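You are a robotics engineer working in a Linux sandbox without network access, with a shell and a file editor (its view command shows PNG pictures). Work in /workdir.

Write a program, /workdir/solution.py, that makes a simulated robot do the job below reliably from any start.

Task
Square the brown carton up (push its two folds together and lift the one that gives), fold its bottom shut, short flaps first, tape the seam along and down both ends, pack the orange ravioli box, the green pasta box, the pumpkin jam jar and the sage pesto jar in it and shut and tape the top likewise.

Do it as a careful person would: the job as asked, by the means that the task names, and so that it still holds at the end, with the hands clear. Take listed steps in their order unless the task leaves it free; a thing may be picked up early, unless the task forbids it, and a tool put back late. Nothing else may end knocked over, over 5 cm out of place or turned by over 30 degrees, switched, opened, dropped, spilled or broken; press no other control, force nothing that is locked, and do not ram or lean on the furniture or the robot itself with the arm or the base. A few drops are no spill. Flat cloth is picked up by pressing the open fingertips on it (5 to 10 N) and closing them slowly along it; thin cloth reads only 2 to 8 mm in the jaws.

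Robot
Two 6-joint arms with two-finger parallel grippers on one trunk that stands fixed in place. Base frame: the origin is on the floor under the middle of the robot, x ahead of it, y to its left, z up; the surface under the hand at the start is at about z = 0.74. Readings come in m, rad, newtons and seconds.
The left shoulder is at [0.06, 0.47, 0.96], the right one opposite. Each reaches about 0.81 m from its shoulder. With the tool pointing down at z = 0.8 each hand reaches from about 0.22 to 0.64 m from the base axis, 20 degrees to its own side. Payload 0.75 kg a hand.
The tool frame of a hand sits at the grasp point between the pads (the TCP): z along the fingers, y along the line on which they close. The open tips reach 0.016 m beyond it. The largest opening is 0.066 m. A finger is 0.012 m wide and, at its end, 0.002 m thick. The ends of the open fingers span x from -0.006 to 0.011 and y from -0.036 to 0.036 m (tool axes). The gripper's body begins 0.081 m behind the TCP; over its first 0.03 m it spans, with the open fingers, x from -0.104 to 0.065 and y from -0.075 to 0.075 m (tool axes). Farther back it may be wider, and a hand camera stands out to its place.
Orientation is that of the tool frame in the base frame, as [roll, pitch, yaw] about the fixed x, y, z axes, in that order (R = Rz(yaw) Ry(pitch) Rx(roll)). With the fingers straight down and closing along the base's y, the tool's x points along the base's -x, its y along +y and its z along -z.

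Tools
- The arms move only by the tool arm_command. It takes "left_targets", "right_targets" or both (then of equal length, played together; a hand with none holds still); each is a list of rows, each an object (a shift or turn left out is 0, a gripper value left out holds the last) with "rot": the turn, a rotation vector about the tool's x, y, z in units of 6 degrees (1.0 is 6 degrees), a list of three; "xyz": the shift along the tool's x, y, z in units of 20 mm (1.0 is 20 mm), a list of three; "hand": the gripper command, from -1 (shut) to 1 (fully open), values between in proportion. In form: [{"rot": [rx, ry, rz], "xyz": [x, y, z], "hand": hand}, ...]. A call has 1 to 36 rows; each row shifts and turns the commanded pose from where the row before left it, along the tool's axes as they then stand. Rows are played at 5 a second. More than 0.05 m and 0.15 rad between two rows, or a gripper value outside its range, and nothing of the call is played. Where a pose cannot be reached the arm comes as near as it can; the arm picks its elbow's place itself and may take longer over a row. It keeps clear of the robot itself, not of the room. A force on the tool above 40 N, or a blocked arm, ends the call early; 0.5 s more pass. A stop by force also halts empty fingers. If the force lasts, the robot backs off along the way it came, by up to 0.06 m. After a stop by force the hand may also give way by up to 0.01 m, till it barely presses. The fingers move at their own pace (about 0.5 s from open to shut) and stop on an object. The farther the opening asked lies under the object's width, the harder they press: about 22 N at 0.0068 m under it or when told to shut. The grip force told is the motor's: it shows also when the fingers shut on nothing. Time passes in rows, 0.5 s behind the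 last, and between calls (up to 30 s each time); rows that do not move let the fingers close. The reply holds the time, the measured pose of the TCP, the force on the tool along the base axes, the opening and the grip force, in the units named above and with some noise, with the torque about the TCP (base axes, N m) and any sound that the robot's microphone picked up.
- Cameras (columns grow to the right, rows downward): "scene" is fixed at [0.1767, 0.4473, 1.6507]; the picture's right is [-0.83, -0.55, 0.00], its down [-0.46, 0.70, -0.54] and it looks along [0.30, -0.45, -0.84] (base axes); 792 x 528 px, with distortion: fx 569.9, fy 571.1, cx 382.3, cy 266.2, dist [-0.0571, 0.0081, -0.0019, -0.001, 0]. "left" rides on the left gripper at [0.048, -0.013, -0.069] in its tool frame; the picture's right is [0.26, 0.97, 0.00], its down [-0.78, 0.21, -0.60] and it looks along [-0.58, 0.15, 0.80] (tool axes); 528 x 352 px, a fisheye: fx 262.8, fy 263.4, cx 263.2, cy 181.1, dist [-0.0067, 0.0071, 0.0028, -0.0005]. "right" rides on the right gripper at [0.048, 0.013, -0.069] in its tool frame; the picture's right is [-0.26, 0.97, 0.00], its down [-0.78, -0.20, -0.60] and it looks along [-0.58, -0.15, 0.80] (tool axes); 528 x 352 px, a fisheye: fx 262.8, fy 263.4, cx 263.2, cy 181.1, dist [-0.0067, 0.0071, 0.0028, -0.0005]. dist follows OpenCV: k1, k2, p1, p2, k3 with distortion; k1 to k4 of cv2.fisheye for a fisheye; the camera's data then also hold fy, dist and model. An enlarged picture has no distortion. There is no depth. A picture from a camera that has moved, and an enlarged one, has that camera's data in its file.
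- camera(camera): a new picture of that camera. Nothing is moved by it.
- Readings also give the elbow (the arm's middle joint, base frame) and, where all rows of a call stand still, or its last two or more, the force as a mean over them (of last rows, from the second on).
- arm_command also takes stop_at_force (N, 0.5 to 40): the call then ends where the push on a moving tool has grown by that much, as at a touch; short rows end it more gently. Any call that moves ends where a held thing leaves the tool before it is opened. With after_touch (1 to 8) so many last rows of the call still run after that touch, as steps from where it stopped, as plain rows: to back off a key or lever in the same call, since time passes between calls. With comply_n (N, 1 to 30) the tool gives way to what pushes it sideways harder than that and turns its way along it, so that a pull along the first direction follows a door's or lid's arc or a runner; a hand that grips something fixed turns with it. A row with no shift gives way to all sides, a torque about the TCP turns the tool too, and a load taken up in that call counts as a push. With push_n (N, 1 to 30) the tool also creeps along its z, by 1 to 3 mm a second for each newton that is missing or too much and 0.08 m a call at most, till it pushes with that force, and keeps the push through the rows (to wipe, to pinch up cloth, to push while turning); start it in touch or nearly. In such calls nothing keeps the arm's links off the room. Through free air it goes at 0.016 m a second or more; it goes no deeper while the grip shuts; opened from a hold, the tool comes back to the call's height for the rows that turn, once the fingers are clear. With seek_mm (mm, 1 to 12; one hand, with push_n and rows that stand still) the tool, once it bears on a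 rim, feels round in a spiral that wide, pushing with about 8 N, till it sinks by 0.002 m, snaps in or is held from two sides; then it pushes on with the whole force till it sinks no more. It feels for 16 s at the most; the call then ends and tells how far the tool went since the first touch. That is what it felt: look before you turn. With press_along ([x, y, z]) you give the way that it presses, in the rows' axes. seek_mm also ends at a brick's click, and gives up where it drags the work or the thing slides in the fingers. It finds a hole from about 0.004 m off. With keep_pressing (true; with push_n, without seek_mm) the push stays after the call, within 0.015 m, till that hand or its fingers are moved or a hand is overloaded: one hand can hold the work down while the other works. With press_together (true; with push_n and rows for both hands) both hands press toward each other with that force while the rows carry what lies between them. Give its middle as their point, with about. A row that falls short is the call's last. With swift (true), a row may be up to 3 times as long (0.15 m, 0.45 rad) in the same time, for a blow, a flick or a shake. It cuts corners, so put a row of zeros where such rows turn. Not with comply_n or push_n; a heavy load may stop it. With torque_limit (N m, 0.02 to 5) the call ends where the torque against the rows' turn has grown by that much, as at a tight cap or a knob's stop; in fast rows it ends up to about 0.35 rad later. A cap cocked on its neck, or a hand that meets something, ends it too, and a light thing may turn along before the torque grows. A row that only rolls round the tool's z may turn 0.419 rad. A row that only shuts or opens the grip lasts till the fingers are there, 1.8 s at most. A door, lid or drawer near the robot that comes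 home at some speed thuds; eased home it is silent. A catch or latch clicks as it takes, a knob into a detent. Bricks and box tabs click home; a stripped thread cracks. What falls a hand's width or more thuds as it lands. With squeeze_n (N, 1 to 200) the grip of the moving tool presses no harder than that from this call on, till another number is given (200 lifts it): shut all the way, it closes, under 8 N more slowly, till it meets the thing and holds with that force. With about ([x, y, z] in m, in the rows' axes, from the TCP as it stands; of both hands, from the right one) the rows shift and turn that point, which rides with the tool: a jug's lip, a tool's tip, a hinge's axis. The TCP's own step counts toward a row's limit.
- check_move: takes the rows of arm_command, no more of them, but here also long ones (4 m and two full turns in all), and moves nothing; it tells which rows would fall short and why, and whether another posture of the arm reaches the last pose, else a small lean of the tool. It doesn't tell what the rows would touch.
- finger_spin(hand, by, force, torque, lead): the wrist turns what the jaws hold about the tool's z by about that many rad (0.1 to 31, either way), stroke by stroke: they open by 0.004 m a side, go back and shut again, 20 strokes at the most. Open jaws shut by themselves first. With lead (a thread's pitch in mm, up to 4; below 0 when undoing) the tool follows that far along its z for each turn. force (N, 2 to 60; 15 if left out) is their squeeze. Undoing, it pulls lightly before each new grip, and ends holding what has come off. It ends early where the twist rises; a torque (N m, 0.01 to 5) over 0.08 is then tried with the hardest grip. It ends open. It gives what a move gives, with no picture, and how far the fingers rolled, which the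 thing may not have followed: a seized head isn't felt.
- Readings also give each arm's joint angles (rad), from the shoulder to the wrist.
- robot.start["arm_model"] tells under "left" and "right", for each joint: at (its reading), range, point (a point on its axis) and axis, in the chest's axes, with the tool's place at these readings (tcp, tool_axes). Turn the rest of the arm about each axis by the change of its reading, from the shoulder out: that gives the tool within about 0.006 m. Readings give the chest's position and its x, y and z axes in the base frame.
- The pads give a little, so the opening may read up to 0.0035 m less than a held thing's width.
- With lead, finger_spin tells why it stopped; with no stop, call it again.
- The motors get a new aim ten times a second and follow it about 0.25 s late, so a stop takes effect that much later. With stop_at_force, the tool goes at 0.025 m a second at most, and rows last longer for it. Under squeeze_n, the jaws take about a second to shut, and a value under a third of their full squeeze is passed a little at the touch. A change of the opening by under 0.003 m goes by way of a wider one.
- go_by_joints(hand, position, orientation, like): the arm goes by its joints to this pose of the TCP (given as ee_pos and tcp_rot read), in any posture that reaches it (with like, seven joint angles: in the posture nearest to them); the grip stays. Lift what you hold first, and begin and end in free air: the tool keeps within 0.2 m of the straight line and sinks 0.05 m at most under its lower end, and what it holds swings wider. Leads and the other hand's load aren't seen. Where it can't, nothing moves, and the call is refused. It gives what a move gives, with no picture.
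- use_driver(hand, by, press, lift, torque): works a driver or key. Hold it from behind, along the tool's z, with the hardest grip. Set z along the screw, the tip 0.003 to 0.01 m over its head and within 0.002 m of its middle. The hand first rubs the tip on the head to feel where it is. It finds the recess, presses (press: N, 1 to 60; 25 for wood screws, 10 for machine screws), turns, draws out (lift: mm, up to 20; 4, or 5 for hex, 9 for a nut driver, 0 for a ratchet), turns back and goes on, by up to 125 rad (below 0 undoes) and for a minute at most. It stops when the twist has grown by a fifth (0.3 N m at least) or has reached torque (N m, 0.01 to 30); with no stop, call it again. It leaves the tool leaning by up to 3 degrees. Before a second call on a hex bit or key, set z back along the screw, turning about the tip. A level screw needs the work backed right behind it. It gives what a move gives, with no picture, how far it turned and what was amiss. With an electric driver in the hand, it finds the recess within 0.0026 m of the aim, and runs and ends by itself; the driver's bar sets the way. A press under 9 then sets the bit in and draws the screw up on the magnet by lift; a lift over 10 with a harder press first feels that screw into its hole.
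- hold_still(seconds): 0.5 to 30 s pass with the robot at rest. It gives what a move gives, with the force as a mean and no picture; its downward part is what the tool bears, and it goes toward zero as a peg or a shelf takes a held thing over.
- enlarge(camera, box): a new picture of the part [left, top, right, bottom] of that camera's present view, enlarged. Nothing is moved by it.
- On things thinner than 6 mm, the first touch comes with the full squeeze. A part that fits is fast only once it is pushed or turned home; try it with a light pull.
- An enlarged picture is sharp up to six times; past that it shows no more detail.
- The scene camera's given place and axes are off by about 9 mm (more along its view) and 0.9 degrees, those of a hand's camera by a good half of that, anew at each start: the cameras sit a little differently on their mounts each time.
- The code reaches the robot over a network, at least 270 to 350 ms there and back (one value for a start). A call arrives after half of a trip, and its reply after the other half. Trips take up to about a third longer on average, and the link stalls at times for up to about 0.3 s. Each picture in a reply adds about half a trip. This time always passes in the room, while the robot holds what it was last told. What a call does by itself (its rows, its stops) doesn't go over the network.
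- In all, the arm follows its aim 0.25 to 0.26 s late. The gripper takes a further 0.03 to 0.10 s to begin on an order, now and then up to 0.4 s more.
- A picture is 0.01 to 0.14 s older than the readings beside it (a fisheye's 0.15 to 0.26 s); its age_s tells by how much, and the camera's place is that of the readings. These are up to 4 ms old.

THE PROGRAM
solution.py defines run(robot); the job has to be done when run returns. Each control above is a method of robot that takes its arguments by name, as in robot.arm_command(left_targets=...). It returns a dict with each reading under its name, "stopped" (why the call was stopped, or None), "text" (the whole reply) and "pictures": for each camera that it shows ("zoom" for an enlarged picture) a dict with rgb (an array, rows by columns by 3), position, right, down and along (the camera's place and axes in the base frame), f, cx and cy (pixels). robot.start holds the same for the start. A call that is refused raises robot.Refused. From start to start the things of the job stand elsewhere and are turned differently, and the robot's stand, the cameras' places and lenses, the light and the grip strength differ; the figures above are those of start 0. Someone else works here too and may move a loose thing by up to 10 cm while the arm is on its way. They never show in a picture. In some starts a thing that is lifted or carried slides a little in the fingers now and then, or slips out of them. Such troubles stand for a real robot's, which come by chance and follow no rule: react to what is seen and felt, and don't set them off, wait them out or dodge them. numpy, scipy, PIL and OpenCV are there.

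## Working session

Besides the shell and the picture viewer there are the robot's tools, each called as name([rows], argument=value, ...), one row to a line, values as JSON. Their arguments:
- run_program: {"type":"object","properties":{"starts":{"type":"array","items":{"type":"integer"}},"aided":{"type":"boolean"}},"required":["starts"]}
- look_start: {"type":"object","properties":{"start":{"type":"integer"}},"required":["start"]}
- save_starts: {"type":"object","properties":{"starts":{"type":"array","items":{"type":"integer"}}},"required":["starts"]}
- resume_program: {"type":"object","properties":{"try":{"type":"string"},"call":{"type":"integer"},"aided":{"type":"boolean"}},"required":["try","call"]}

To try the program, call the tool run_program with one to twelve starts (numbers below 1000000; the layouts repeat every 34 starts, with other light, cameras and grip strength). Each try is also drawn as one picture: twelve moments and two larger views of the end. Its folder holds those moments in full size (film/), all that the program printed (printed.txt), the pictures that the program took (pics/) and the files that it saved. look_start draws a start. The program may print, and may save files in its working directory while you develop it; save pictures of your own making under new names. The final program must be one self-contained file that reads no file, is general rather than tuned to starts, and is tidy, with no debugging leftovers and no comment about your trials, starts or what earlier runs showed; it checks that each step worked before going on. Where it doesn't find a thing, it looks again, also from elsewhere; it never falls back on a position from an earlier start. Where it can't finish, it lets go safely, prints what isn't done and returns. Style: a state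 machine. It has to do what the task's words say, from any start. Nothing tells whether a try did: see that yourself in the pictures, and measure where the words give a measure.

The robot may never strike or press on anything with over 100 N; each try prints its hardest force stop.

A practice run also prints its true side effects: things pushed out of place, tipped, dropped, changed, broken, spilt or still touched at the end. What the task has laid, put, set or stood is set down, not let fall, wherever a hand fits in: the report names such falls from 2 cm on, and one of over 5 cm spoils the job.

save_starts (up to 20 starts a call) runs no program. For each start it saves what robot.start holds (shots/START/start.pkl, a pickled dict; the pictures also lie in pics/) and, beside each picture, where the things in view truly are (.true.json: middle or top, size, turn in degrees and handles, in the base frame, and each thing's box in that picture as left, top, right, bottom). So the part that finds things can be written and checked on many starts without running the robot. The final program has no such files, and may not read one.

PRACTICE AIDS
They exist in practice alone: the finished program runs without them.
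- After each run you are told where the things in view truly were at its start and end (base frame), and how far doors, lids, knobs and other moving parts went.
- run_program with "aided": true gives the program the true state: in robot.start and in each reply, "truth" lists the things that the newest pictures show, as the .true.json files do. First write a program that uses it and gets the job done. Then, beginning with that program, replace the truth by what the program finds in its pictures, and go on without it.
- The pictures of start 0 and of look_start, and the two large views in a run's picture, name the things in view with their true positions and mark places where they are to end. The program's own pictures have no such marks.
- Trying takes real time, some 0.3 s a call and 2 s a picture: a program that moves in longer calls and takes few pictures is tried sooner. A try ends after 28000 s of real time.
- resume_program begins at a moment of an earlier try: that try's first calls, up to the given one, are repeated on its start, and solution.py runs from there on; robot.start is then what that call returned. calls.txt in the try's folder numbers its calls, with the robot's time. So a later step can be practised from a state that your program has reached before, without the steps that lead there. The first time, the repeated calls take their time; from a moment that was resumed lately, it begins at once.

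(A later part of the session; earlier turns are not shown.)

```bash
cd /workdir && cat src/c_moves.py
```

```text
# ------------------------------------------------------------------------------- hands on the carton

CLEAR = 1.03                                # fingertips this high pass over everything on the table
SQUEEZE = 13
GRIP_DEPTH = 0.019                          # from the top of a good down to the fingertips
HALF = LENGTH / 2 + CARD                    # from the carton's middle to the outside of an end wall
GUN_GRIP = np.array([-0.05, -0.0167, 0])    # on the handle, in the gun's axes
HELD_GUN = turn(Z, 180) @ turn(Y, 47) @ np.diag([-1.0, 1, -1])      # the hanging gun's axes, in the tool's axes
HELD_ROLLER = np.array([0.137, 0.038, 0.14])
ROLLED_OVER = np.array([0, 0, 1.3, 0, 1.4, 2.8])


def lifted(pair, height):
    return [aim and aim.moved(Z * height) for aim in pair]


def raised(pair, z=CLEAR):
    return [aim and aim.moved(Z * max(0, z - aim.point[2])) for aim in pair]


def samples(path, count=12):
    return [path(s) for s in np.linspace(0, 1, count + 1)]


def resting(arm):
    return Aim([0.27, 0.42 * arm.side, 1.05], leaning(-X, 0), opening=OPEN)


def corner_at(diagonal):
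    """The angle to which the carton's corners have opened when its two folds are a diagonal apart."""
    return np.degrees(np.arccos((diagonal ** 2 - LENGTH ** 2 - WIDTH ** 2) / (2 * LENGTH * WIDTH)))


def on_flat(flat, up, force=0.0):
    """A fingertip of each hand on the flat carton."""
    return [Aim(at_height(flat.point(0, along), TABLE + 0.011 + up), leaning(np.sign(along) * flat.v, lean), -Z * force, 0.0)
            for along, lean in ((0.155, 25), (-0.09, 5))]


def on_folds(fold, v, angle, tilt, force):
    """Both hands in the grooves of the folds of a carton opened to an angle, its left fold lifted by a tilt."""
    slope = angle - tilt
    crease = fold - v * LENGTH
    left = crease + LENGTH * (v * cos(tilt) + Z * sin(tilt)) - Z * 0.008 * ramp(tilt, 0, 10)
    right = at_height(crease - v * (WIDTH * cos(slope) + 0.011), TABLE + WIDTH * sin(slope) - mix(0.005, 0.012, ramp(angle, 45, 65)))
    push = unit(left - right) * force
    return (Aim(left, leaning(v, np.clip(max(slope - 33, tilt - 10), 22, 52)), -0.6 * push, 0.04),
            Aim(right, leaning(-v, max(15, tilt - 30)), push, 0.04))


def on_corner(held, side, corner, gap=0.0):
    """The shut left fingertips on the left wall, across from the middle of the long wall that is held (1: the far one)."""
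    point = held.point(-side * 0.12 * sin(corner), side * 0.12 * cos(corner) + HALF + gap, 0.025)
    return Aim(point, leaning(held.v, 36), opening=0.0), None


def on_ends(box, gap=0.0, force=0.0):
    """The open fingertips of both hands against the end walls."""
    normal = turn(Z, box.corner - 90) @ box.v
    return [Aim(box.point(0, side * LENGTH / 2, 0.02) + side * normal * (CARD + 0.004 + gap), leaning(side * normal, 31),
                -side * box.v * force, OPEN) for side in (1, -1)]


def on_pivots(place, roll, gap=0.0, force=0.0):
    """The shut fingertips edge on against the end walls, rolled about the level line through a place."""
    pair = []
    for side, first, last in ((1, 22, 31), (-1, 26, 36)):
        slope = mix(first, last, roll / 180) * cos(roll) - side * 8 * sin(roll)
        axes = turn(place.v, -roll) @ leaning(side * place.v, 90 - slope) @ turn(Z, -90)
        pair.append(Aim(place.point(0, side * (HALF + 0.001 + gap)), axes, -side * place.v * force, 0.0))
    return pair


def by_flap(place, tilt, slant, opening=None):
    """The right jaws across the edge of a long flap, which is level at a tilt of 0 and upright at 90."""
    axes = place.axes @ turn(Y, tilt) @ tool_axes([cos(slant), sin(slant), 0], -Y)
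    return None, Aim(place.middle, axes, opening=opening)


def on_flap(hinge, inward, angle, radius, off):
    """A point off the outer face of a flap that is folded inward from upright by an angle."""
    return hinge + radius * (Z * cos(angle) + inward * sin(angle)) + off * (Z * sin(angle) - inward * cos(angle))


def on_short_flaps(box, angle, off):
    """The shut fingers on both short flaps, turned so that they pass between the long ones."""
    pair, radius = [], np.interp(angle, [55, 90, 138], [0.044, 0.035, 0.046])
    for side in (1, -1):
        axes = leaning(side * box.v, mix(32, 17, ramp(angle, 80, 145))) @ turn(Z, -90 * side)
        hinge = box.point(0, side * LENGTH / 2, HEIGHT / 2 - CARD)
        pair.append(Aim(on_flap(hinge, -side * box.v, angle, radius, off), axes, opening=0.0))
    return pair


def on_far_flap(box, angle, off):
    """The nearer fingertip of the open left hand on the far flap."""
    hinge = box.point(WIDTH / 2 + 0.034, 0.06 + 0.015 * ramp(angle, 60, 90), HEIGHT / 2)
    point = on_flap(hinge, -box.u, angle, mix(0.054, 0.046, ramp(angle, 30, 90)), off)
    return Aim(point, leaning(box.v, 36 + 6 * ramp(angle, 60, 90)), opening=OPEN), None


def on_near_flap(box, angle, off):
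    """Both right fingertips on the near flap."""
    point = on_flap(box.point(-WIDTH / 2, 0.03, HEIGHT / 2), box.u, angle, mix(0.06, 0.05, ramp(angle, 30, 90)), off)
    return None, Aim(point, leaning(-box.u, mix(22, 38, ramp(angle, 0, 60))), opening=OPEN)


def outside(hand, box, angle):
    """A hand well outside its long flap, which stands at an angle."""
    return [aim and aim.moved(side * 0.04 * ramp(-angle, 5, 55) * box.u)
            for aim, side in zip(hand(box, angle - 15, 0.018), (1, -1))]


def between_short_flaps(box, up, opening):
    """The right fingers in the gap between the short flaps' ends, clear of both long flaps."""
    return Aim(box.point(-0.034, 0, HEIGHT / 2 + up), leaning(-box.u, 0), opening=opening)


def in_long_flaps(box, angle, off):
    """The shut fingers inside the long flaps, bent outward by an angle: the left at the near one."""
    near, far = (on_flap(box.point(side * WIDTH / 2, along, HEIGHT / 2), side * box.u, angle, 0.054, off)
                 for side, along in ((-1, 0.035), (1, 0.005)))
    return Aim(near, leaning(box.v, 46), opening=0.0), Aim(far, leaning(-box.v, 25), opening=0.0)


def astride_seam(box, angle, off):
    """The left fingertips across the left end of the seam, the farther one on the far flap."""
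    opening = mix(OPEN, 0.052, ramp(angle, 50, 90))
    point = on_flap(box.point(WIDTH / 2 - opening / 2, 0.08, HEIGHT / 2), -box.u, angle, 0.048, off)
    return Aim(point, leaning(box.v, 42), opening=opening), None


def beside_seam(box, off):
    """The shut left fingers on the far flap, leant out of the tape gun's way."""
    point = box.point(0.052, 0.02, HEIGHT / 2 + CARD + off)
    return Aim(point, leaning(turn(Z, 50) @ box.u, 50), opening=0.0), None


def with_gun(box, along, up, rake):
    """The tape gun's roller over the seam, up from the carton's top; the handle is raked forward by an angle.

    The gun can swivel in the jaws to one side, so it is leant to the other, where its handle lies on the camera.
    """
    nose = -Z * cos(rake) - box.v * sin(rake)
    lean = np.interp(along, [-HALF, -0.1, 0.1, HALF], [0, 2, 6, 10])
    axes = np.column_stack([nose, np.cross(-box.u, nose), -box.u]) @ turn(Y, lean) @ HELD_GUN.T
    return Aim(box.point(0, along, HEIGHT / 2 + CARD + up), axes)


def on_gun(arm, gun):
    """The jaws from above across the tape gun's handle, rolled over so that the camera is on the side of its nose."""
    aim = Aim(gun.point(*GUN_GRIP) - Z * (TIP[2] + 0.001), leaning(gun.u, 0), opening=0.05)
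    beyond = max(0, arm.solve(aim, ROLLED_OVER)[5] - 3.0)
    return Aim(aim.point, turn(Z, np.degrees(beyond)) @ aim.axes, opening=0.05)


def hand_corners(aim):
    """The outermost points of the fingers, the gripper's rail, its motor and its camera."""
    corners = [[x, y, -0.091] for x in (-0.022, 0.022) for y in (-0.075, 0.075)]
    corners += [[x, y, -0.1] for x in (-0.112, 0.065) for y in (-0.021, 0.021)]
    corners += [[0, side * y, z] for side in (-1, 1) for y, z in ((0.036, 0), (0.05, -0.05))]
    return aim.point + np.array(corners) @ aim.axes.T


def on_good(good, side, lean, sideways=0.0):
    """The open jaws across a good, the wrist leant toward a side that is square to the closing line."""
    axes = leaning(side, lean) @ turn(X, sideways)
    point = at_height(good.middle, good.middle[2] + good.size[2] / 2 - GRIP_DEPTH - 0.004 * sin(lean) - 0.02 * sin(abs(sideways)))
    return Aim(point + level(axes[:, 2]) * 0.008, axes, opening=OPEN)


def in_carton(box, good, across, along, lean, tilt):
    """The right hand with a good just over the carton's floor, the wrist tilted away from the nearer end wall."""
    axes = turn(box.u, np.copysign(tilt, along)) @ leaning(-box.u, lean)
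    height = good.size @ [abs(sin(lean)) / 2, sin(tilt) / 2, cos(tilt)] - GRIP_DEPTH * cos(tilt)
    return Aim(at_height(box.point(across, along), TABLE + 2 * CARD + height + 0.001), axes)
```

```bash
cd /workdir && sed -n 1,350p src/d_job.py
```

```text
# ----------------------------------------------------------------------------------------- the job

ROLLER = 0.012
PINCH = HEIGHT / 2 + FLAP - 0.022           # from the carton's middle to where a flap is pinched
PIVOT = 0.026                               # from the middle of an end wall toward the top, where it balances
WALL = HALF + ROLLER                        # from the carton's middle to the roller on an end wall
BERTHS = {"orange ravioli box": (0.003, 0.066, -4, 22), "green pasta box": (0.003, -0.066, -4, 22),
          "pumpkin jam jar": (0.034, 0, 6, 0), "sage pesto jar": (-0.028, 0, -14, 0)}     # across, along, lean, tilt


class Job:
    """The state machine. Each state is a method that returns the name of the next one."""

    def __init__(self, robot):
        self.rig = Rig(robot)
        self.left, self.right = self.rig.arms
        self.eyes = Eyes(self.rig)
        self.state = "survey"
        self.box = None
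        self.tries = {}
        self.packed = []
        self.twist = 0.0                    # by how much the right jaws turn a flap that they grip
        self.spring = {1: 4.0, -1: 4.0}     # by how much the corners spring back, either way

    def step(self):
        self.state = getattr(self, self.state)()

    def park(self):
        self.rig.rise(CLEAR)
        self.rig.enter([resting(arm) for arm in self.rig.arms])

    def find_carton(self):
        self.box = self.eyes.carton(self.box)
        return self.box

    def retry(self, what, limit):
        self.tries[what] = self.tries.get(what, 0) + 1
        if self.tries[what] > limit:
            raise Trouble(f"no success with: {what}")

    # Squaring the carton up

    def survey(self):
        self.box = Carton(Place([0.4, -0.2, 0], 0), LYING, 2)
        self.find_carton()
        self.board, self.gun = self.eyes.board_and_gun()
        self.edge = self.eyes.table_edge(self.box)
        self.spot = choose_spot(self.board, self.edge)
        return "draw_near"

    def draw_near(self):
        """Slide the flat carton to where both hands reach its folds with ease."""
        rig, flat = self.rig, self.box
        goal = choose_flat_place(rig, flat, self.board, self.edge)
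        self.note("goal", goal.middle - flat.middle, goal.yaw - flat.yaw)
        if not flat.near(goal, 0.005, 1):
            above = on_flat(flat, 0.02)
            rig.enter(raised(above, 0.92), above, on_flat(goal, 0))
            rig.reach(above, pace=0.025)
            rig.bear(on_flat(flat, 0), 9)
            ups = [arm.point[2] - aim.point[2] for arm, aim in zip(rig.arms, on_flat(flat, 0))]
            rig.insist(lambda s: [aim.moved(Z * up, -6 * Z) for aim, up in zip(on_flat(flat.toward(goal, s), 0), ups)],
                       2, 0.01, learn=0)
            rig.go(on_flat(goal, 0.03), learn=1.0)
            self.box = goal
            self.find_carton()
        return "square_up"

    def square_up(self):
        """The left hand is the stop; the right one pushes its fold toward it, and both bend the corners far over."""
        rig, box = self.rig, self.box
        self.retry("squaring up", 10)
        fold = at_height(box.point(0, (LENGTH + WIDTH * cos(box.corner)) / 2), TABLE)
        left, right = on_folds(fold, box.v, box.corner, 0, 0)
        beside = Aim(fold + 0.013 * box.v + 0.014 * Z, left.axes, opening=0.04), right.moved(-0.014 * box.v)
        beside = raised(beside, TABLE + 0.014)
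        rig.enter(raised(beside, 0.92), beside)
        rig.reach(lifted(beside, 0.025), pace=0.025)
        self.eyes.glance()
        rig.reach(beside)
        if box.corner < 12:
            fold, angle = self.crack(beside)
        else:
            rig.bear((beside[0].moved(-0.012 * Z), None), 8.5)
            fold, angle = self.left.point, box.corner
        if angle is None or not self.crease(fold, angle):
            rig.go([arm.aim.moved(0.03 * arm.side * box.v + 0.01 * Z) for arm in rig.arms], pace=SLOW)
        self.find_carton()
        return "stand_up" if self.box.corner > 67 else "square_up" if self.box.corner > 12 else "draw_near"

    def crack(self, beside):
        """Push the flat carton's folds together and lift the right one; the left fold, and the angle it gave by."""
        rig, v = self.rig, self.box.v
        if not rig.bear(lifted(beside, -0.012), 8.5):
            return None, None
        left, right = (Aim(arm.point, aim.axes) for arm, aim in zip(rig.arms, beside))
        floor = right.point[2]
        rig.go((left.moved(NONE, -5 * Z), right.moved(0.006 * Z)), pace=SLOW)
        rig.reach((None, right.moved(0.0038 * Z)), within=0.002)
        right = right.moved(v * ((left.point - right.point) @ v - 0.378) + 0.0038 * Z)
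        for _ in range(3):
            rig.go((None, right.moved(-0.008 * v)), pace=SLOW, learn=0.7)
            rig.go((None, right.moved(NONE, 5 * v)), pace=SLOW, learn=0.7)
            self.note("planted", self.right.point[2] - floor, (self.left.point - self.right.point) @ v)
            if abs(self.right.point[2] - floor - 0.004) < 0.002:
                break
        rig.go((left.moved(NONE, -6 * v - 9 * Z), right.moved(NONE, 14 * v)), pace=SLOW)
        push = np.clip(14 + 0.9 * (21 + self.right.force @ v), 10, 26)
        rig.go((None, right.moved(NONE, push * v)), pace=SLOW)
        self.note("span", push, self.left.point - left.point, self.right.point - right.point, self.left.force, self.right.force)
        span = (self.left.point - self.right.point) @ v
        right = right.moved(v * ((self.right.point - right.point) @ v))

        def lifting(height, more=0):
            point = right.point + Z * height + v * (span - np.sqrt(span ** 2 - height ** 2))
            return None, Aim(point, right.axes, (push + more) * unit(left.point - point))
        if self.left.point[2] < left.point[2] + 0.002 and rig.go(*map(lifting, (0.03, 0.06, 0.095)), pace=0.004):
            given = span - norm(self.left.point - self.right.point)
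            self.note("given", given, self.right.point[2] - floor, self.left.force, self.right.force)
            if 0.004 < given < 0.022:
                rig.go(lifting(0.1, 8), pace=0.004)
                given = span - norm(self.left.point - self.right.point)
                self.note("given", given)
            if given > 0.011 and self.left.point[2] < left.point[2] + 0.006:
                return at_height(self.left.point, left.point[2] + 0.001), corner_at(LENGTH + WIDTH - given)
            rig.go((left, lifting(0.05, -8)[1]), pace=SLOW)
        rig.go(*[(left, lifting(0.005, more)[1]) for more in (-10, -push - 10)], pace=SLOW)
        return None, None

    def crease(self, fold, angle):
        """Bend the corners far past square and keep them there, so that they spring back to about square."""
        rig, v = self.rig, self.box.v

        def opening(s):
            now = mix(angle, 138, s)
            return on_folds(fold, v, now, 62 * ramp(now, 58, 138), mix(5, 3, ramp(now, 70, 100)))

        def easing(s):
            left, right = on_folds(fold, v, mix(138, 96, s), mix(62, 12, s), 2 * (1 - s))
            return left, right.moved(Z * 0.014 * ramp(s, 0.3, 1), right.force)
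        if not (rig.go(opening(0), pace=SLOW) and rig.follow(lambda s: opening(0.55 * s), 0.012)
                and rig.insist(lambda s: opening(0.55 + 0.45 * s), 2, 0.012, learn=0.5)):
            return False
        self.note("deep", norm(self.left.point - self.right.point))
        rig.wait(100)
        rig.insist(easing, 3, 0.01, learn=0.5)
        self.note("eased", self.left.force, self.right.force)
        rig.go((self.left.aim.moved(0.018 * v - 0.004 * Z), None), pace=0.004)
        rig.go((self.left.aim.moved(0.02 * v + 0.03 * Z), self.right.aim.moved(-0.03 * v + 0.01 * Z)), pace=SLOW)
        rig.go((self.left.aim.moved(0.02 * v + 0.04 * Z), self.right.aim.moved(-0.02 * v + 0.04 * Z)), learn=1.0)
        self.box = Carton(Place(fold - v * (HALF + 0.02), self.box.yaw), LYING, 78)
        return True

    def stand_up(self):
        """Lift the carton by its upper bottom flap, and stand it on its top flaps."""
        rig = self.rig
        box, goal = self.box, Place(at_height(self.spot.middle - 0.015 * Y + 0.01 * X, ON_FLAPS), 15)
        top = WIDTH * sin(box.corner) + CARD
        grasp = Place(at_height(box.point(-PINCH, -WIDTH / 2 * cos(box.corner)), TABLE + top), box.yaw)
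        end = Place(goal.point(WIDTH / 2, 0, PINCH), goal.yaw)

        def swung(s, slant):
            tilt = mix(15, 95, s)
            height = max(top + 0.018, 0.231 * sin(min(tilt - 6, 58)) + top * cos(min(tilt - 6, 58)) + 0.006 * s)
            place = Place(at_height(mix(grasp.middle, end.middle, s), TABLE + height), mix(box.yaw, end.yaw, ramp(s, 0.5, 1)))
            return by_flap(place, tilt, slant)
        slant = max(range(0, 31, 6), key=lambda slant: self.right.room([swung(s, slant)[1] for s in np.linspace(0, 1, 9)]))
        before = by_flap(Place(grasp.point(-0.045, 0, 0.012), box.yaw), 15, slant, OPEN)
        rig.enter(lifted(before, 0.1), before, *samples(lambda s: swung(s, slant)))
        rig.reach(before, pace=0.025)
        rig.reach(by_flap(Place(grasp.point(up=0.004), box.yaw), 15, slant, OPEN))
        self.note("astride", slant)
        rig.go(by_flap(Place(grasp.point(0.003, 0, 0.018), box.yaw), 15, slant, 0.0), pace=0.003)
        rig.grip(self.right, 0.0, 3)
        rig.follow(lambda s: swung(0.5 * s, slant), learn=0.7)
        rig.follow(lambda s: swung(0.5 + 0.5 * s, slant), learn=0.7)
        self.note("swung", self.right.opening)
        rig.go(lifted(by_flap(end, 93, slant), 0.012), pace=0.01, learn=0.7)
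        rig.go(lifted(by_flap(end, 90, slant), -0.003), pace=SLOW)
        self.note("down")
        rig.grip(self.right, 0.04)
        self.box = Carton(goal, ON_FLAPS, box.corner)
        return "line_up"

    def line_up(self):
        """Bring the carton to the work spot, with its corners square."""
        box = self.find_carton()
        for tries in range(9):
            if not (box.near(self.spot, 0.028 + 0.002 * tries, 7) and gun_stretch(box) < 0.574 + 0.0015 * tries
                    and gap_between(outline(box, WIDTH / 2 + CARD, HALF), outline(self.board, 0.1, 0.15)) > 0.008):
                (self.shift if box.stance == ON_FLAPS else self.slide)(box.at(self.spot))
            elif abs(box.corner - 91) > 3 + tries / 3 and box.stance == ON_FLAPS:
                self.true_up(1 if box.corner < 90 else -1)
            else:
                return "fold_short_flap"
            box = self.box
        raise Trouble("the carton does not line up")

    def by_long_flap(self, wall, along=0.0):
        """The right jaws on an upright long flap, turned back by what they were seen to twist the carton."""
        return by_flap(Place(wall.point(0, along, PINCH), wall.yaw - self.twist), 90, 0)[1]

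    def shift(self, goal):
        """Lift the open carton by its near flap, and set it down at a goal."""
        rig = self.rig
        grasp, end = ((None, self.by_long_flap(box.long_wall(-1))) for box in (self.box, goal))
        rig.enter((None, grasp[1].moved(0.07 * Z).opened(OPEN)), end)
        rig.reach(lifted(grasp, 0.04), grasp)
        rig.grip(self.right, 0.0, 3)
        rig.go(lifted(grasp, 0.018), lifted(end, 0.018), pace=0.01, learn=1.0)
        rig.go(lifted(end, -0.003), pace=SLOW)
        rig.grip(self.right, 0.04)
        self.box = goal
        self.twist = np.clip(self.twist + self.find_carton().yaw - goal.yaw, -9, 9)

    def true_up(self, side):
        """Hold one long flap and push the other long wall along, a little past square, for the corners spring back."""
        rig, box = self.rig, self.box
        held = box.long_wall(side)
        grasp = self.by_long_flap(held, -0.04).opened(OPEN)
        beside = on_corner(held, side, box.corner, 0.03)[0]
        rig.enter((beside.moved(0.14 * Z + 0.02 * held.v), grasp.moved(0.07 * Z)), (beside, grasp))
        rig.reach((beside, grasp.moved(0.04 * Z)), (beside, grasp), pace=0.025)
        rig.grip(self.right, 0.0, 3)
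        rig.insist(lambda s: on_corner(held, side, mix(box.corner - 10 * side, 91 + self.spring[side] * side, s)), 2, SLOW)
        self.note("pushed")
        rig.go(on_corner(held, side, 90 - 10 * side, 0.02), pace=SLOW)
        rig.grip(self.right, 0.04)
        self.box = Carton(Place(held.point(-side * WIDTH / 2), held.yaw), ON_FLAPS, 91, box.flaps)
        self.spring[side] = np.clip(self.spring[side] + side * (91 - self.find_carton().corner), -3, 15)

    # Shutting one end

    def fold_short_flap(self):
        """One hand folds a short flap far over, the right one first; the other keeps the light carton from sliding."""
        rig, box = self.rig, self.box
        standing = [k for k in (1, 0) if box.flaps[2 + k] < 64]
        if not standing:
            return "fold_far_flap"
        self.retry("short flaps", 8)

        def hands(angle, off, gap):
            pair = on_ends(box, gap)
            pair[standing[0]] = on_short_flaps(box, angle, off)[standing[0]]
            return pair

        def folding(s):
            angle = 138 * ramp(s, 0.1, 1)
            return hands(angle, mix(0.028, 0.004, ramp(s, 0, 0.2)), 0)
        wide = hands(0, 0.028, 0.028)
        rig.enter(raised(wide), wide, *samples(folding, 36))
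        rig.reach(wide, pace=0.025)
        rig.go(folding(0), pace=SLOW, learn=0.7)
        if not rig.insist(folding, 5, 0.009):
            raise Trouble("a short flap jams")
        self.note("bent")
        rig.wait(8)
        rig.follow(lambda s: hands(mix(138, 92, s), 0.004 + 0.02 * s * s, 0.02 * ramp(s, 0.5, 1)), 0.012, learn=1.0)
        box.flaps[2 + standing[0]] = 80
        self.find_carton()
        return "fold_short_flap"

    def fold(self, pair, angle, force):
        """Shut a long flap that stands at an angle, with a hand at pair(angle, distance from the flap), and bear on it."""
        def path(s):
            now = mix(angle - 15, 80, s)
            return pair(now, mix(0.018, 0.004, ramp(now, angle, max(35, angle + 10))))
        rig = self.rig
        rig.go(path(0), pace=0.009)
        for part in range(5):
            moved = rig.follow(lambda s: path((part + s) / 5), 0.009, learn=0.6)
            self.note("fold", *[arm.force for arm in rig.arms])
            if not moved or max(norm(arm.point - arm.aim.point) for arm in rig.arms) > 0.019:
                raise Trouble("a long flap jams")
        rig.bear(pair(90, 0.01), force, 0.03)

    def fold_far_flap(self):
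        """The short flaps spring up and would jam the far one, so the right hand holds them down meanwhile."""
        rig, box = self.rig, self.box
        self.retry("long flaps", 6)
        far, tuck = box.flaps[1], box.flaps[:2].max() < 28
        edge = FLAP * cos(box.flaps[2:].min()) - CARD
        start = outside(on_far_flap, box, far)[0], between_short_flaps(box, edge + 0.02, 0.035) if tuck else None
        rig.enter(raised(start), start, (on_far_flap(box, 90, 0)[0], start[1]))
        rig.reach(start, pace=0.025)
        if tuck:
            rig.go((None, between_short_flaps(box, edge - 0.013, 0.035)), pace=SLOW, learn=1.0)
            rig.grip(self.right, OPEN)
            self.note("clamped", self.right.opening, self.right.force, self.right.point - box.point(up=HEIGHT / 2))
            for up in np.linspace(edge - 0.013, -0.023, 5)[1:]:
                rig.go((None, between_short_flaps(box, up, OPEN)), pace=0.004, learn=0.6)
                self.note("held", self.right.opening, self.right.force, self.right.point - box.point(up=HEIGHT / 2))
                if self.right.force[2] > 25:
                    break
        self.fold(lambda angle, off: on_far_flap(box, angle, off), far, 15)
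        self.note("far", self.left.point - on_far_flap(box, 90, 0.004)[0].point)
        if tuck:
            rig.grip(self.right, 0.03)
        box.flaps[1:] = 90
        self.box = self.eyes.carton(box, [self.right])
        if self.box.flaps[1] < 78:
            raise Trouble("the far flap is not shut")
        return "fold_near_flap"

    def fold_near_flap(self):
        """The left hand still bears on the far flap, which keeps the short ones down and the carton in place."""
        rig, box = self.rig, self.box
        start = outside(on_near_flap, box, box.flaps[0])
        rig.enter(raised(start), start, on_near_flap(box, 90, 0))
        rig.reach(start, pace=0.025)
        self.fold(lambda angle, off: on_near_flap(box, angle, off), box.flaps[0], 13)
        self.note("near", self.right.point - on_near_flap(box, 90, 0.004)[1].point)
        return "hold_flaps"

    def hold_flaps(self):
        """The left hand takes over both long flaps, so that the right one is free for the tape gun."""
        rig, box = self.rig, self.box
        rig.grip(self.right, 0.02)
        rig.follow(lambda s: on_far_flap(box, mix(90, 35, s), 0.004 + 0.02 * s * s), 0.012, learn=1.0)
        above = astride_seam(box, 25, 0.015)
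        rig.reach(lifted(on_far_flap(box, 35, 0.024), 0.04), lifted(above, 0.02), above)
        self.note("above")
        rig.insist(lambda s: astride_seam(box, mix(25, 83, s), mix(0.015, 0.007, ramp(s, 0, 0.3))), 3, SLOW)
        rig.bear(astride_seam(box, 90, 0.011), 20, 0.03)
        rig.go((None, self.right.aim.moved(0.04 * Z)), pace=0.01, learn=1.0)
        box.flaps[:] = 90
        self.box = self.eyes.carton(box, [self.right])
        if self.box.flaps[:2].min() < 78:
            raise Trouble("the long flaps are not shut")
        return "fetch_gun"

    def fetch_gun(self):
        rig, right = self.rig, self.right
        gun = self.eyes.gun(self.gun)
        grip = on_gun(right, gun)
        rig.swing((None, right.solve(grip.moved(0.16 * Z), ROLLED_OVER)), (None, grip.opening))
        rig.reach((None, grip.moved(0.07 * Z)), pace=0.025)
        self.eyes.snap("right")
        rig.reach((None, grip))
        rig.grip(right, 0.0, 6, squeeze_n=12)
        rig.go((None, grip.moved(0.11 * Z + 0.025 * gun.u).opened(None)), pace=0.012)
        rig.go((None, grip.moved(0.26 * Z + 0.025 * gun.u).opened(0.0)), learn=1.0)
        rig.grip(right, 0.0, 3, squeeze_n=200)
        self.eyes.snap("right")
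        self.note("gun up", right.opening)
        return "tape_start"

    def at_seam(self, along, up, rake):
```

```bash
cd /workdir && sed -n 351,700p src/d_job.py
```

```text
        """The right hand's aim for a station of the roller."""
        return with_gun(self.box, along, up, rake).moved(self.lead + self.box.u * 0.011 * ramp(along, 0.04, WALL))

    def sight(self, along, up, rake):
        """Show the roller to the left hand's camera, and lead the right hand by what the roller is off."""
        self.rig.reach((None, self.at_seam(along, up, rake)))
        miss = self.right.point - self.eyes.roller(self.box, self.right.point - self.lead)
        self.lead = miss - self.box.v * (self.box.v @ miss)
        self.note("lead", self.lead @ self.box.axes)

    def dab(self, aim, normal, first, limit):
        """Press the roller on till tape is heard to come off the roll; how far off the face that was, or None."""
        rig, heard, opening = self.rig, self.rig.sounds.count("rip"), self.right.opening
        for off in np.arange(first, limit, -0.003):
            moved = rig.go((None, aim.moved(normal * off, -normal)), pace=SLOW, learn=0.5)
            if rig.sounds.count("rip") > heard:
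                return off
            if not moved or self.right.opening > opening + 0.002 or self.right.force @ normal > 27 - 16 * normal[2]:
                break
        self.note("miss", off, self.right.opening - opening)
        return None

    def dabs(self, stations, normal, stand_off, search=(0,)):
        """Dab the tape on one face at each station, the first time also beside it if need be; how often it stuck."""
        rig, first, limit, count = self.rig, stand_off - 0.004, -0.033, 0
        for station in stations:
            for aside in search[:1 if count else None]:
                aim = self.at_seam(*station).moved(aside * self.box.u)
                rig.reach((None, aim.moved(normal * stand_off)), within=0.004)
                off = self.dab(aim, normal, first, limit)
                self.note(str([round(x * 1000) if abs(x) < 1 else round(x) for x in station]) + f" {int(off is not None)}{'SNAP' * rig.sounds.count('snap')}", off or 0, aside)
                if off is not None:
                    count, first, limit, stand_off = count + 1, off + 0.009, off - 0.021, off + 0.022
                rig.go((None, aim.moved(normal * stand_off)), pace=0.01, learn=1.0)
                if off is not None:
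                    self.lead = self.lead + aside * self.box.u
                    break
        return count

    def tape_start(self):
        rig, box = self.rig, self.box
        self.lead = NONE
        self.right.work_at(HELD_ROLLER)
        rig.enter(*[(None, self.at_seam(*station)) for station in (
            (-WALL - 0.04, 0.08, 0), (-WALL, -0.05, -55), (0, 0, 18), (WALL, 0, 68))])
        rig.travel((None, self.at_seam(-WALL - 0.02, 0.05, -55)))
        self.sight(-WALL - 0.02, 0.035, -55)
        rig.travel((None, self.at_seam(-WALL - 0.03, 0.02, -55)))
        rig.sounds = ""
        if not self.dabs([(-WALL, up, -55) for up in (-0.042, -0.025, -0.009)], -box.v, 0.028, (0, 0.015, -0.015)):
            raise Trouble("no tape sticks to the first end wall")
        rig.travel((None, self.at_seam(-WALL - 0.014, -0.008, -10)), (None, self.at_seam(-WALL - 0.012, 0.035, 0)))
        self.sight(-0.1, 0.036, 18)
        self.dabs([(along, ROLLER, 18) for along in (-0.094, -0.068)], Z, 0.018)
        self.sight(-0.042, 0.03, 18)
        if not self.dabs([(along, ROLLER, 18) for along in (-0.042, -0.016)], Z, 0.014):
            raise Trouble("no tape sticks to the flaps")
        self.sight(-0.016, 0.03, 18)
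        return "hold_beside"

    def hold_beside(self):
        rig, box = self.rig, self.box
        rig.go((self.left.aim.moved(0.05 * Z), None), pace=0.012, learn=1.0)
        rig.reach(beside_seam(box, 0.05), beside_seam(box, 0.015))
        rig.bear(beside_seam(box, 0.004), 18)
        return "tape_end"

    def tape_end(self):
        rig = self.rig
        self.dabs([(along, ROLLER, 18) for along in (0.012, 0.04, 0.068, 0.092, 0.112)], Z, 0.014)
        rig.travel((None, self.at_seam(WALL + 0.03, 0.04, 30)), (None, self.at_seam(WALL + 0.04, 0.012, 68)), learn=1.0)
        self.dabs([(WALL, up, 68) for up in (-0.004, -0.021, -0.038)], self.box.v, 0.036, (0, 0.015, -0.015))
        return "cut"

    def cut(self):
        self.rig.travel(*[(None, self.at_seam(*station)) for station in (
            (WALL + 0.04, -0.04, 60), (WALL + 0.045, 0.03, 35), (WALL + 0.045, 0.11, 20))])
        self.note("cut")
        return "return_gun"

    def return_gun(self):
        """The gun hangs nose down in the jaws, and swings level as the nose comes to bear on the table."""
        rig, right, grip = self.rig, self.right, on_gun(self.right, self.gun)
        rig.go((self.left.aim.moved(0.05 * Z), None), pace=0.012, learn=1.0)
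        rig.rise(CLEAR, [self.left])
        rig.enter((resting(self.left), None))
        rig.rise(CLEAR - 0.03, [right])
        right.work_at(TIP)
        rig.swing((None, right.solve(grip.moved(0.33 * Z), ROLLED_OVER)))
        self.note("over")
        rig.reach((None, grip.moved(0.17 * Z + 0.05 * self.gun.u).opened(None)))
        rig.go((None, grip.moved(0.1 * Z + 0.025 * self.gun.u).opened(None)), pace=0.01)
        self.note("nose")
        rig.go((None, grip.moved(0.04 * Z + 0.004 * self.gun.u).opened(None)), (None, grip.opened(None)), pace=0.01)
        self.note("laid")
        rig.grip(right, 0.05)
        rig.go((None, grip.moved(0.08 * Z)), learn=1.0)
        self.eyes.gun(self.gun)
        self.find_carton()
        return "turn_over" if self.box.stance == ON_FLAPS else None

    def slide(self, goal):
        """Take the carton between both hands, and bring it to a goal."""
        rig, box = self.rig, self.box
        wide = on_ends(box, 0.03)
        rig.enter(raised(wide), wide, *samples(lambda s: on_ends(box.toward(goal, s))))
        rig.reach(wide, on_ends(box, 0.018), pace=0.025)
        rig.go(on_ends(box), on_ends(box, -0.003, 10), pace=SLOW)
        gap = (self.left.point - self.right.point) @ box.v / 2 - HALF - 0.004
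        self.note("clamped", gap)

        def carried(s):
            return lifted(on_ends(box.toward(goal, ramp(s, 0.1, 0.9)), gap, 10), 0.01 * min(ramp(s, 0, 0.1), ramp(s, 1, 0.9)))
        if not rig.insist(carried, 3, 0.01, learn=0.6):
            raise Trouble("sliding stopped")
        self.note("slid")
        rig.go(on_ends(goal, gap), on_ends(goal, gap + 0.025), pace=SLOW, learn=1.0)
        self.box = goal

    def turn_over(self):
        """Take the carton between two fingertips, and roll both hands half a turn."""
        rig = self.rig
        goal = choose_packing_place(self.gun, self.board, self.edge)
        self.slide(self.box.at(goal))
        box = self.find_carton()
        first, last = Place(box.point(up=-PIVOT), box.yaw), Place(goal.point(up=PIVOT - 0.002), goal.yaw)

        def rolled(s, gap, force=SQUEEZE):
            place, high = first.toward(last, ramp(s, 0.15, 0.85)), min(ramp(s, 0, 0.15), 1 - ramp(s, 0.85, 1))
            return on_pivots(Place(at_height(place.middle, mix(place.middle[2], 0.91, high)), place.yaw),
                             180 * ramp(s, 0.1, 0.87), gap, force)
        wide = rolled(0, 0.03, 0)
        self.park()
        rig.enter(raised(rolled(0, 0.07, 0), 0.9), wide, *samples(lambda s: rolled(s, 0), 24))
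        rig.reach(wide, rolled(0, 0.018, 0), pace=0.025)
        rig.go(rolled(0, 0, 0), rolled(0, -0.003), pace=SLOW)
        gap = (self.left.point - self.right.point) @ box.v / 2 - HALF - 0.001
        self.note("clamped", gap, self.left.force, self.right.force)
        for part in range(4):
            if not rig.follow(lambda s: rolled((part + s) / 4, gap), 0.012, learn=0.6):
                raise Trouble("turning stopped")
            self.note("rolled", norm(self.left.point - self.right.point))
        rig.go(rolled(1, gap, 0), rolled(1, gap + 0.025, 0), pace=SLOW, learn=1.0)
        self.box = Carton(goal, UPRIGHT)
        self.park()
        return "spread_flap"

    def spread_flap(self):
        """The hand is wider than the carton, so the far flap is bent out of its way; the left holds the near one."""
        rig = self.rig
        box = self.find_carton()
        if box.flaps[1] < -42:
            return "next_good"
        self.retry("spreading", 3)
        first = -box.flaps[1] - 5
        start = in_long_flaps(box, -box.flaps[0], -CARD / 2)[0].opened(OPEN), in_long_flaps(box, first, 0.018)[1]
        rig.enter(raised(start), start, (start[0], in_long_flaps(box, 100, 0)[1]))
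        rig.reach(lifted(start, 0.04), start, pace=0.025)
        rig.grip(self.left, 0.0, 4)
        rig.insist(lambda s: (None, in_long_flaps(box, mix(first, 105, ramp(s, 0.1, 1)), mix(0.018, 0.002, ramp(s, 0, 0.2)))[1]),
                   4, 0.009)
        self.note("spread")
        rig.wait(6)
        rig.follow(lambda s: (None, in_long_flaps(box, mix(105, 50, s), 0.002 + 0.02 * s * s)[1]), 0.012, learn=1.0)
        rig.grip(self.left, 0.04)
        box.flaps[1] = -58
        return "spread_flap"

    # Packing

    def next_good(self):
        waiting = [name for name in BERTHS if name not in self.packed]
        if not waiting:
            return "line_up"
        self.find_carton()
        self.goods = self.eyes.goods(waiting, self.board)
        self.good = self.goods[waiting[0]]
        self.retry(waiting[0], 7)
        return "pack" if packing_grasp(self.right, self.good, self.box)[0] < 0.03 else "bring_near"

    def pick(self, arm, choose):
        """Grip the good that is due, looking at it on the way down; the grasp, or None if it was missed."""
        rig, grasp = self.rig, choose(self.good)
        rig.enter(rig.only(arm, raised([grasp.moved(-0.1 * grasp.axes[:, 2])], 0.99)[0]), rig.only(arm, grasp))
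        for back in (0.1, 0.045):
            rig.reach(rig.only(arm, grasp.moved(-back * grasp.axes[:, 2])), pace=0.025)
            self.good = self.eyes.good(self.good, arm)
            grasp = choose(self.good)
        rig.reach(rig.only(arm, grasp.moved(-0.03 * grasp.axes[:, 2])), within=0.002)
        rig.go(rig.only(arm, grasp), pace=SLOW)
        rig.grip(arm, 0.0, 5)
        self.note("gripped", arm.opening)
        if abs(arm.opening - self.good.size[1]) > 0.007:
            rig.grip(arm, OPEN)
            return None
        return grasp.opened(None)

    def bring_near(self):
        """The left hand sets the good down where the right one gets at it."""
        rig, left = self.rig, self.left
        grasp = self.pick(left, lambda good: fetching_grasp(left, good, self.box)[1])
        if grasp:
            others = [good for name, good in self.goods.items() if name != self.good.name]
            goal, release = choose_relay(rig, self.good, grasp, others, self.box, self.board, self.edge)
            self.note("relay", goal.middle, goal.yaw)
            if rig.go((grasp.moved(0.075 * Z), None), (release.moved(0.08 * Z), None), learn=1.0):
                rig.reach((release.moved(0.02 * Z), None))
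                rig.go((release.moved(-0.002 * Z), None), pace=0.004)
            rig.grip(left, OPEN)
            rig.go((left.aim.moved(-0.05 * left.aim.axes[:, 2]), None), learn=1.0)
        return "next_good"

    def pack(self):
        rig, right = self.rig, self.right
        grasp = self.pick(right, lambda good: packing_grasp(right, good, self.box)[1])
        if not grasp:
            return "next_good"
        berth = in_carton(self.box, self.good, *BERTHS[self.good.name])
        entry = berth.moved(-self.box.v * self.box.local(berth.point - 0.09 * berth.axes[:, 2])[1])
        above = raised([entry], 0.99)[0]
        if rig.go((None, raised([grasp], 0.99)[0]), learn=1.0) and rig.swing((None, right.solve(above, right.planned))):
            rig.reach((None, above.moved(-0.03 * Z)))
            self.eyes.snap("right")
            rig.go((None, entry.moved(0.015 * Z)), (None, berth.moved(0.008 * Z)), (None, berth), pace=0.01)
            self.note("in")
            self.packed.append(self.good.name)
        rig.grip(right, OPEN)
        rig.go((None, berth.moved(-0.04 * berth.axes[:, 2])), (None, entry.moved(0.07 * Z)), pace=0.01, learn=1.0)
        self.note("out")
        return "next_good"


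def outline(place, half_u, half_v):
    return np.array([place.point(a * half_u, b * half_v) for a, b in ((1, 1), (-1, 1), (-1, -1), (1, -1))])


def gap_between(one, other):
    """Width of the widest strip along a side that parts two rectangles; below zero where they overlap."""
    normals = [unit(level(corners[0] - corners[k])) for corners in (one, other) for k in (1, 3)]
    return max(max((one @ n).min() - (other @ n).max(), (other @ n).min() - (one @ n).max()) for n in normals)


def gun_stretch(box):
    """How far the right arm has to stretch to tape both end walls."""
    arm = Arm("right")
    arm.work = HELD_ROLLER
    return max(arm.stretch(with_gun(box, *station)) for station in ((-WALL - 0.02, 0.02, -55), (WALL + 0.03, 0, 68)))


def choose_spot(board, edge):
    """Where to shut and tape the carton: off the board, on the table, and with both its ends in the gun's reach."""
    def cost(spot):
        gap = gap_between(outline(spot, WIDTH / 2 + CARD, HALF), outline(board, 0.1, 0.15))
        x, y = spot.middle[:2]
        return norm([x - 0.355, y + 0.15 + 0.4 * (x - 0.35)]) + 10 * max(0, 0.02 - gap) + 5 * max(0, edge + 0.085 - x)
    return min((Place([x, y, TABLE], 43.5 - 75 * (x - 0.35) + 100 * (y + 0.15))
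                for x in np.arange(0.335, 0.42, 0.01) for y in np.arange(-0.22, -0.12, 0.005)), key=cost)


def choose_flat_place(rig, flat, board, edge):
    """The nearest place for the flat carton at which both hands get at its folds, and it can rise past the robot."""
    def cost(place):
        corners = outline(place, 0.126, 0.185)
        gap = gap_between(corners, outline(board, 0.1, 0.15))
        room = gap_between(outline(Place(place.point(0, 0.185), place.yaw), 0.02, 0.02), outline(board, 0.1, 0.15))
        left = rig.left.stretch(Aim(at_height(place.point(0, 0.2), TABLE), leaning(place.v, 19)))
        right = rig.right.stretch(Aim(at_height(place.point(0, -0.2), TABLE), leaning(-place.v, 15)))
        return (norm(place.middle - flat.middle) + 0.002 * abs(place.yaw - flat.yaw) + 5 * max(0, left - 0.545)
                + 2 * max(0, 0.3 - right) + 0.015 * max(0, place.yaw - 18) + 6 * max(0, 0.02 - gap, 0.015 - room)
                + 3 * max(0, edge + 0.07 - place.middle[0]) + 6 * max(0, 0.19 - corners[:, 0].min()))
    others = [Place(flat.middle + [x, y, 0], flat.yaw + yaw) for x in np.arange(-0.09, 0.061, 0.015)
              for y in np.arange(-0.03, 0.121, 0.015) for yaw in range(-24, 31, 6)]
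    best = min(others, key=cost)
    return flat.at(best) if cost(best) < cost(flat) - 0.04 else flat


def choose_packing_place(gun, board, edge):
    """Where to fill the carton: square to both hands, and far enough right to leave room beside it."""
    def cost(place):
        carton = outline(place, WIDTH / 2 + CARD, HALF)
        return (norm(level(place.middle - [0.385, -0.215, 0])) + 5 * max(0, edge + 0.075 - place.middle[0])
                + 10 * max(0, 0.035 - gap_between(carton, outline(gun, 0.154, 0.063)))
                + 10 * max(0, 0.03 - gap_between(carton, outline(board, 0.1, 0.15))))
    return min((Place([x, y, UPRIGHT], 8) for x in np.arange(0.365, 0.43, 0.01) for y in np.arange(-0.235, -0.12, 0.01)),
               key=cost)


def crowding(aim, box):
    """How far a hand comes into the room that the open carton needs."""
    points = box.local(hand_corners(aim))
    across = WIDTH / 2 + 0.02 + FLAP * (points[:, 2] > 0) * (points[:, 0] > 0)
    inside = np.minimum(across - np.abs(points[:, 0]), HALF + 0.02 - np.abs(points[:, 1]))
    return max(0, inside.max())


def grip_sides(arm, good):
    """The level directions to which the hand's camera may point when it grips a good."""
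    if good.round:
        return [turn(Z, yaw) @ unit(level(arm.shoulder - good.middle)) for yaw in (0, 30, -30)]
    return [good.u, -good.u]


def packing_grasp(arm, good, box):
    """What speaks against the right hand's taking a good as it stands, and the best grasp."""
    def cost(aim):
        roll = abs(arm.postures(aim)[0][5])
        return 10 * max(0, arm.stretch(aim) - 0.59) + 2 * crowding(aim, box) + 0.003 * roll + max(0, roll - 2.6)
    best = min((on_good(good, side, 0) for side in grip_sides(arm, good)), key=cost)
    return cost(best), best


def fetching_grasp(arm, good, box):
    """What speaks against a hand's fetching a good, and its grasp: as upright as its reach and the carton allow."""
    def cost(option):
        side, lean, sideways = option
        aim = on_good(good, *option)
        return (max(0, arm.stretch(aim) - 0.575) + 2 * crowding(aim, box) + 0.00005 * lean + 0.0003 * abs(sideways)
                + 0.00004 * sideways ** 2 - 0.002 * side @ unit(arm.shoulder - good.middle))
    best = min(((side, lean, sideways) for side in grip_sides(arm, good) for lean in range(0, 41, 5)
                for sideways in range(-28, 29, 4)), key=cost)
    return cost(best), on_good(good, *best)


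def choose_relay(rig, good, grasp, others, box, board, edge):
    """A free place for a good that both hands reach, and the left hand's aim for setting it down there."""
    def option(x, y, spin):
        on_board = np.all(np.abs(board.local([x, y, 0])[:2]) < [0.1, 0.15])
        goal = Good(good.name, [x, y, TABLE + BOARD * on_board + good.size[2] / 2], good.yaw + spin)
        return goal, Aim(goal.middle + turn(Z, spin) @ (grasp.point - good.middle), turn(Z, spin) @ grasp.axes)

    def cost(candidate):
        goal, release = candidate
        corners = outline(goal, *good.size[:2] / 2)
        clear_of_rim = max(gap_between(corners, outline(board, 0.1, 0.15)),
                           ([0.1, 0.15] - np.abs(board.local(corners)[:, :2])).min())
        nearest = min([gap_between(corners, outline(other, *other.size[:2] / 2)) for other in others] + [1])
        return (3 * max(0, rig.right.stretch(on_good(goal, -Y, 0)) - 0.565) + packing_grasp(rig.right, goal, box)[0]
                + 4 * max(0, rig.left.stretch(release) - 0.575) + 4 * crowding(release, box)
                + 0.8 * max(0, 0.012 - clear_of_rim) + 6 * max(0, 0.035 - nearest)
                + 6 * max(0, edge + 0.04 - goal.middle[0]) + 0.05 * abs(goal.middle[0] - 0.36)
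                + 0.02 * max(0, abs(rig.left.postures(release)[0][5]) - 1.2))
    return min((option(x, y, spin) for x in np.arange(0.28, 0.43, 0.02) for y in np.arange(-0.03, 0.11, 0.02)
                for spin in range(-90, 91, 30)), key=cost)
```

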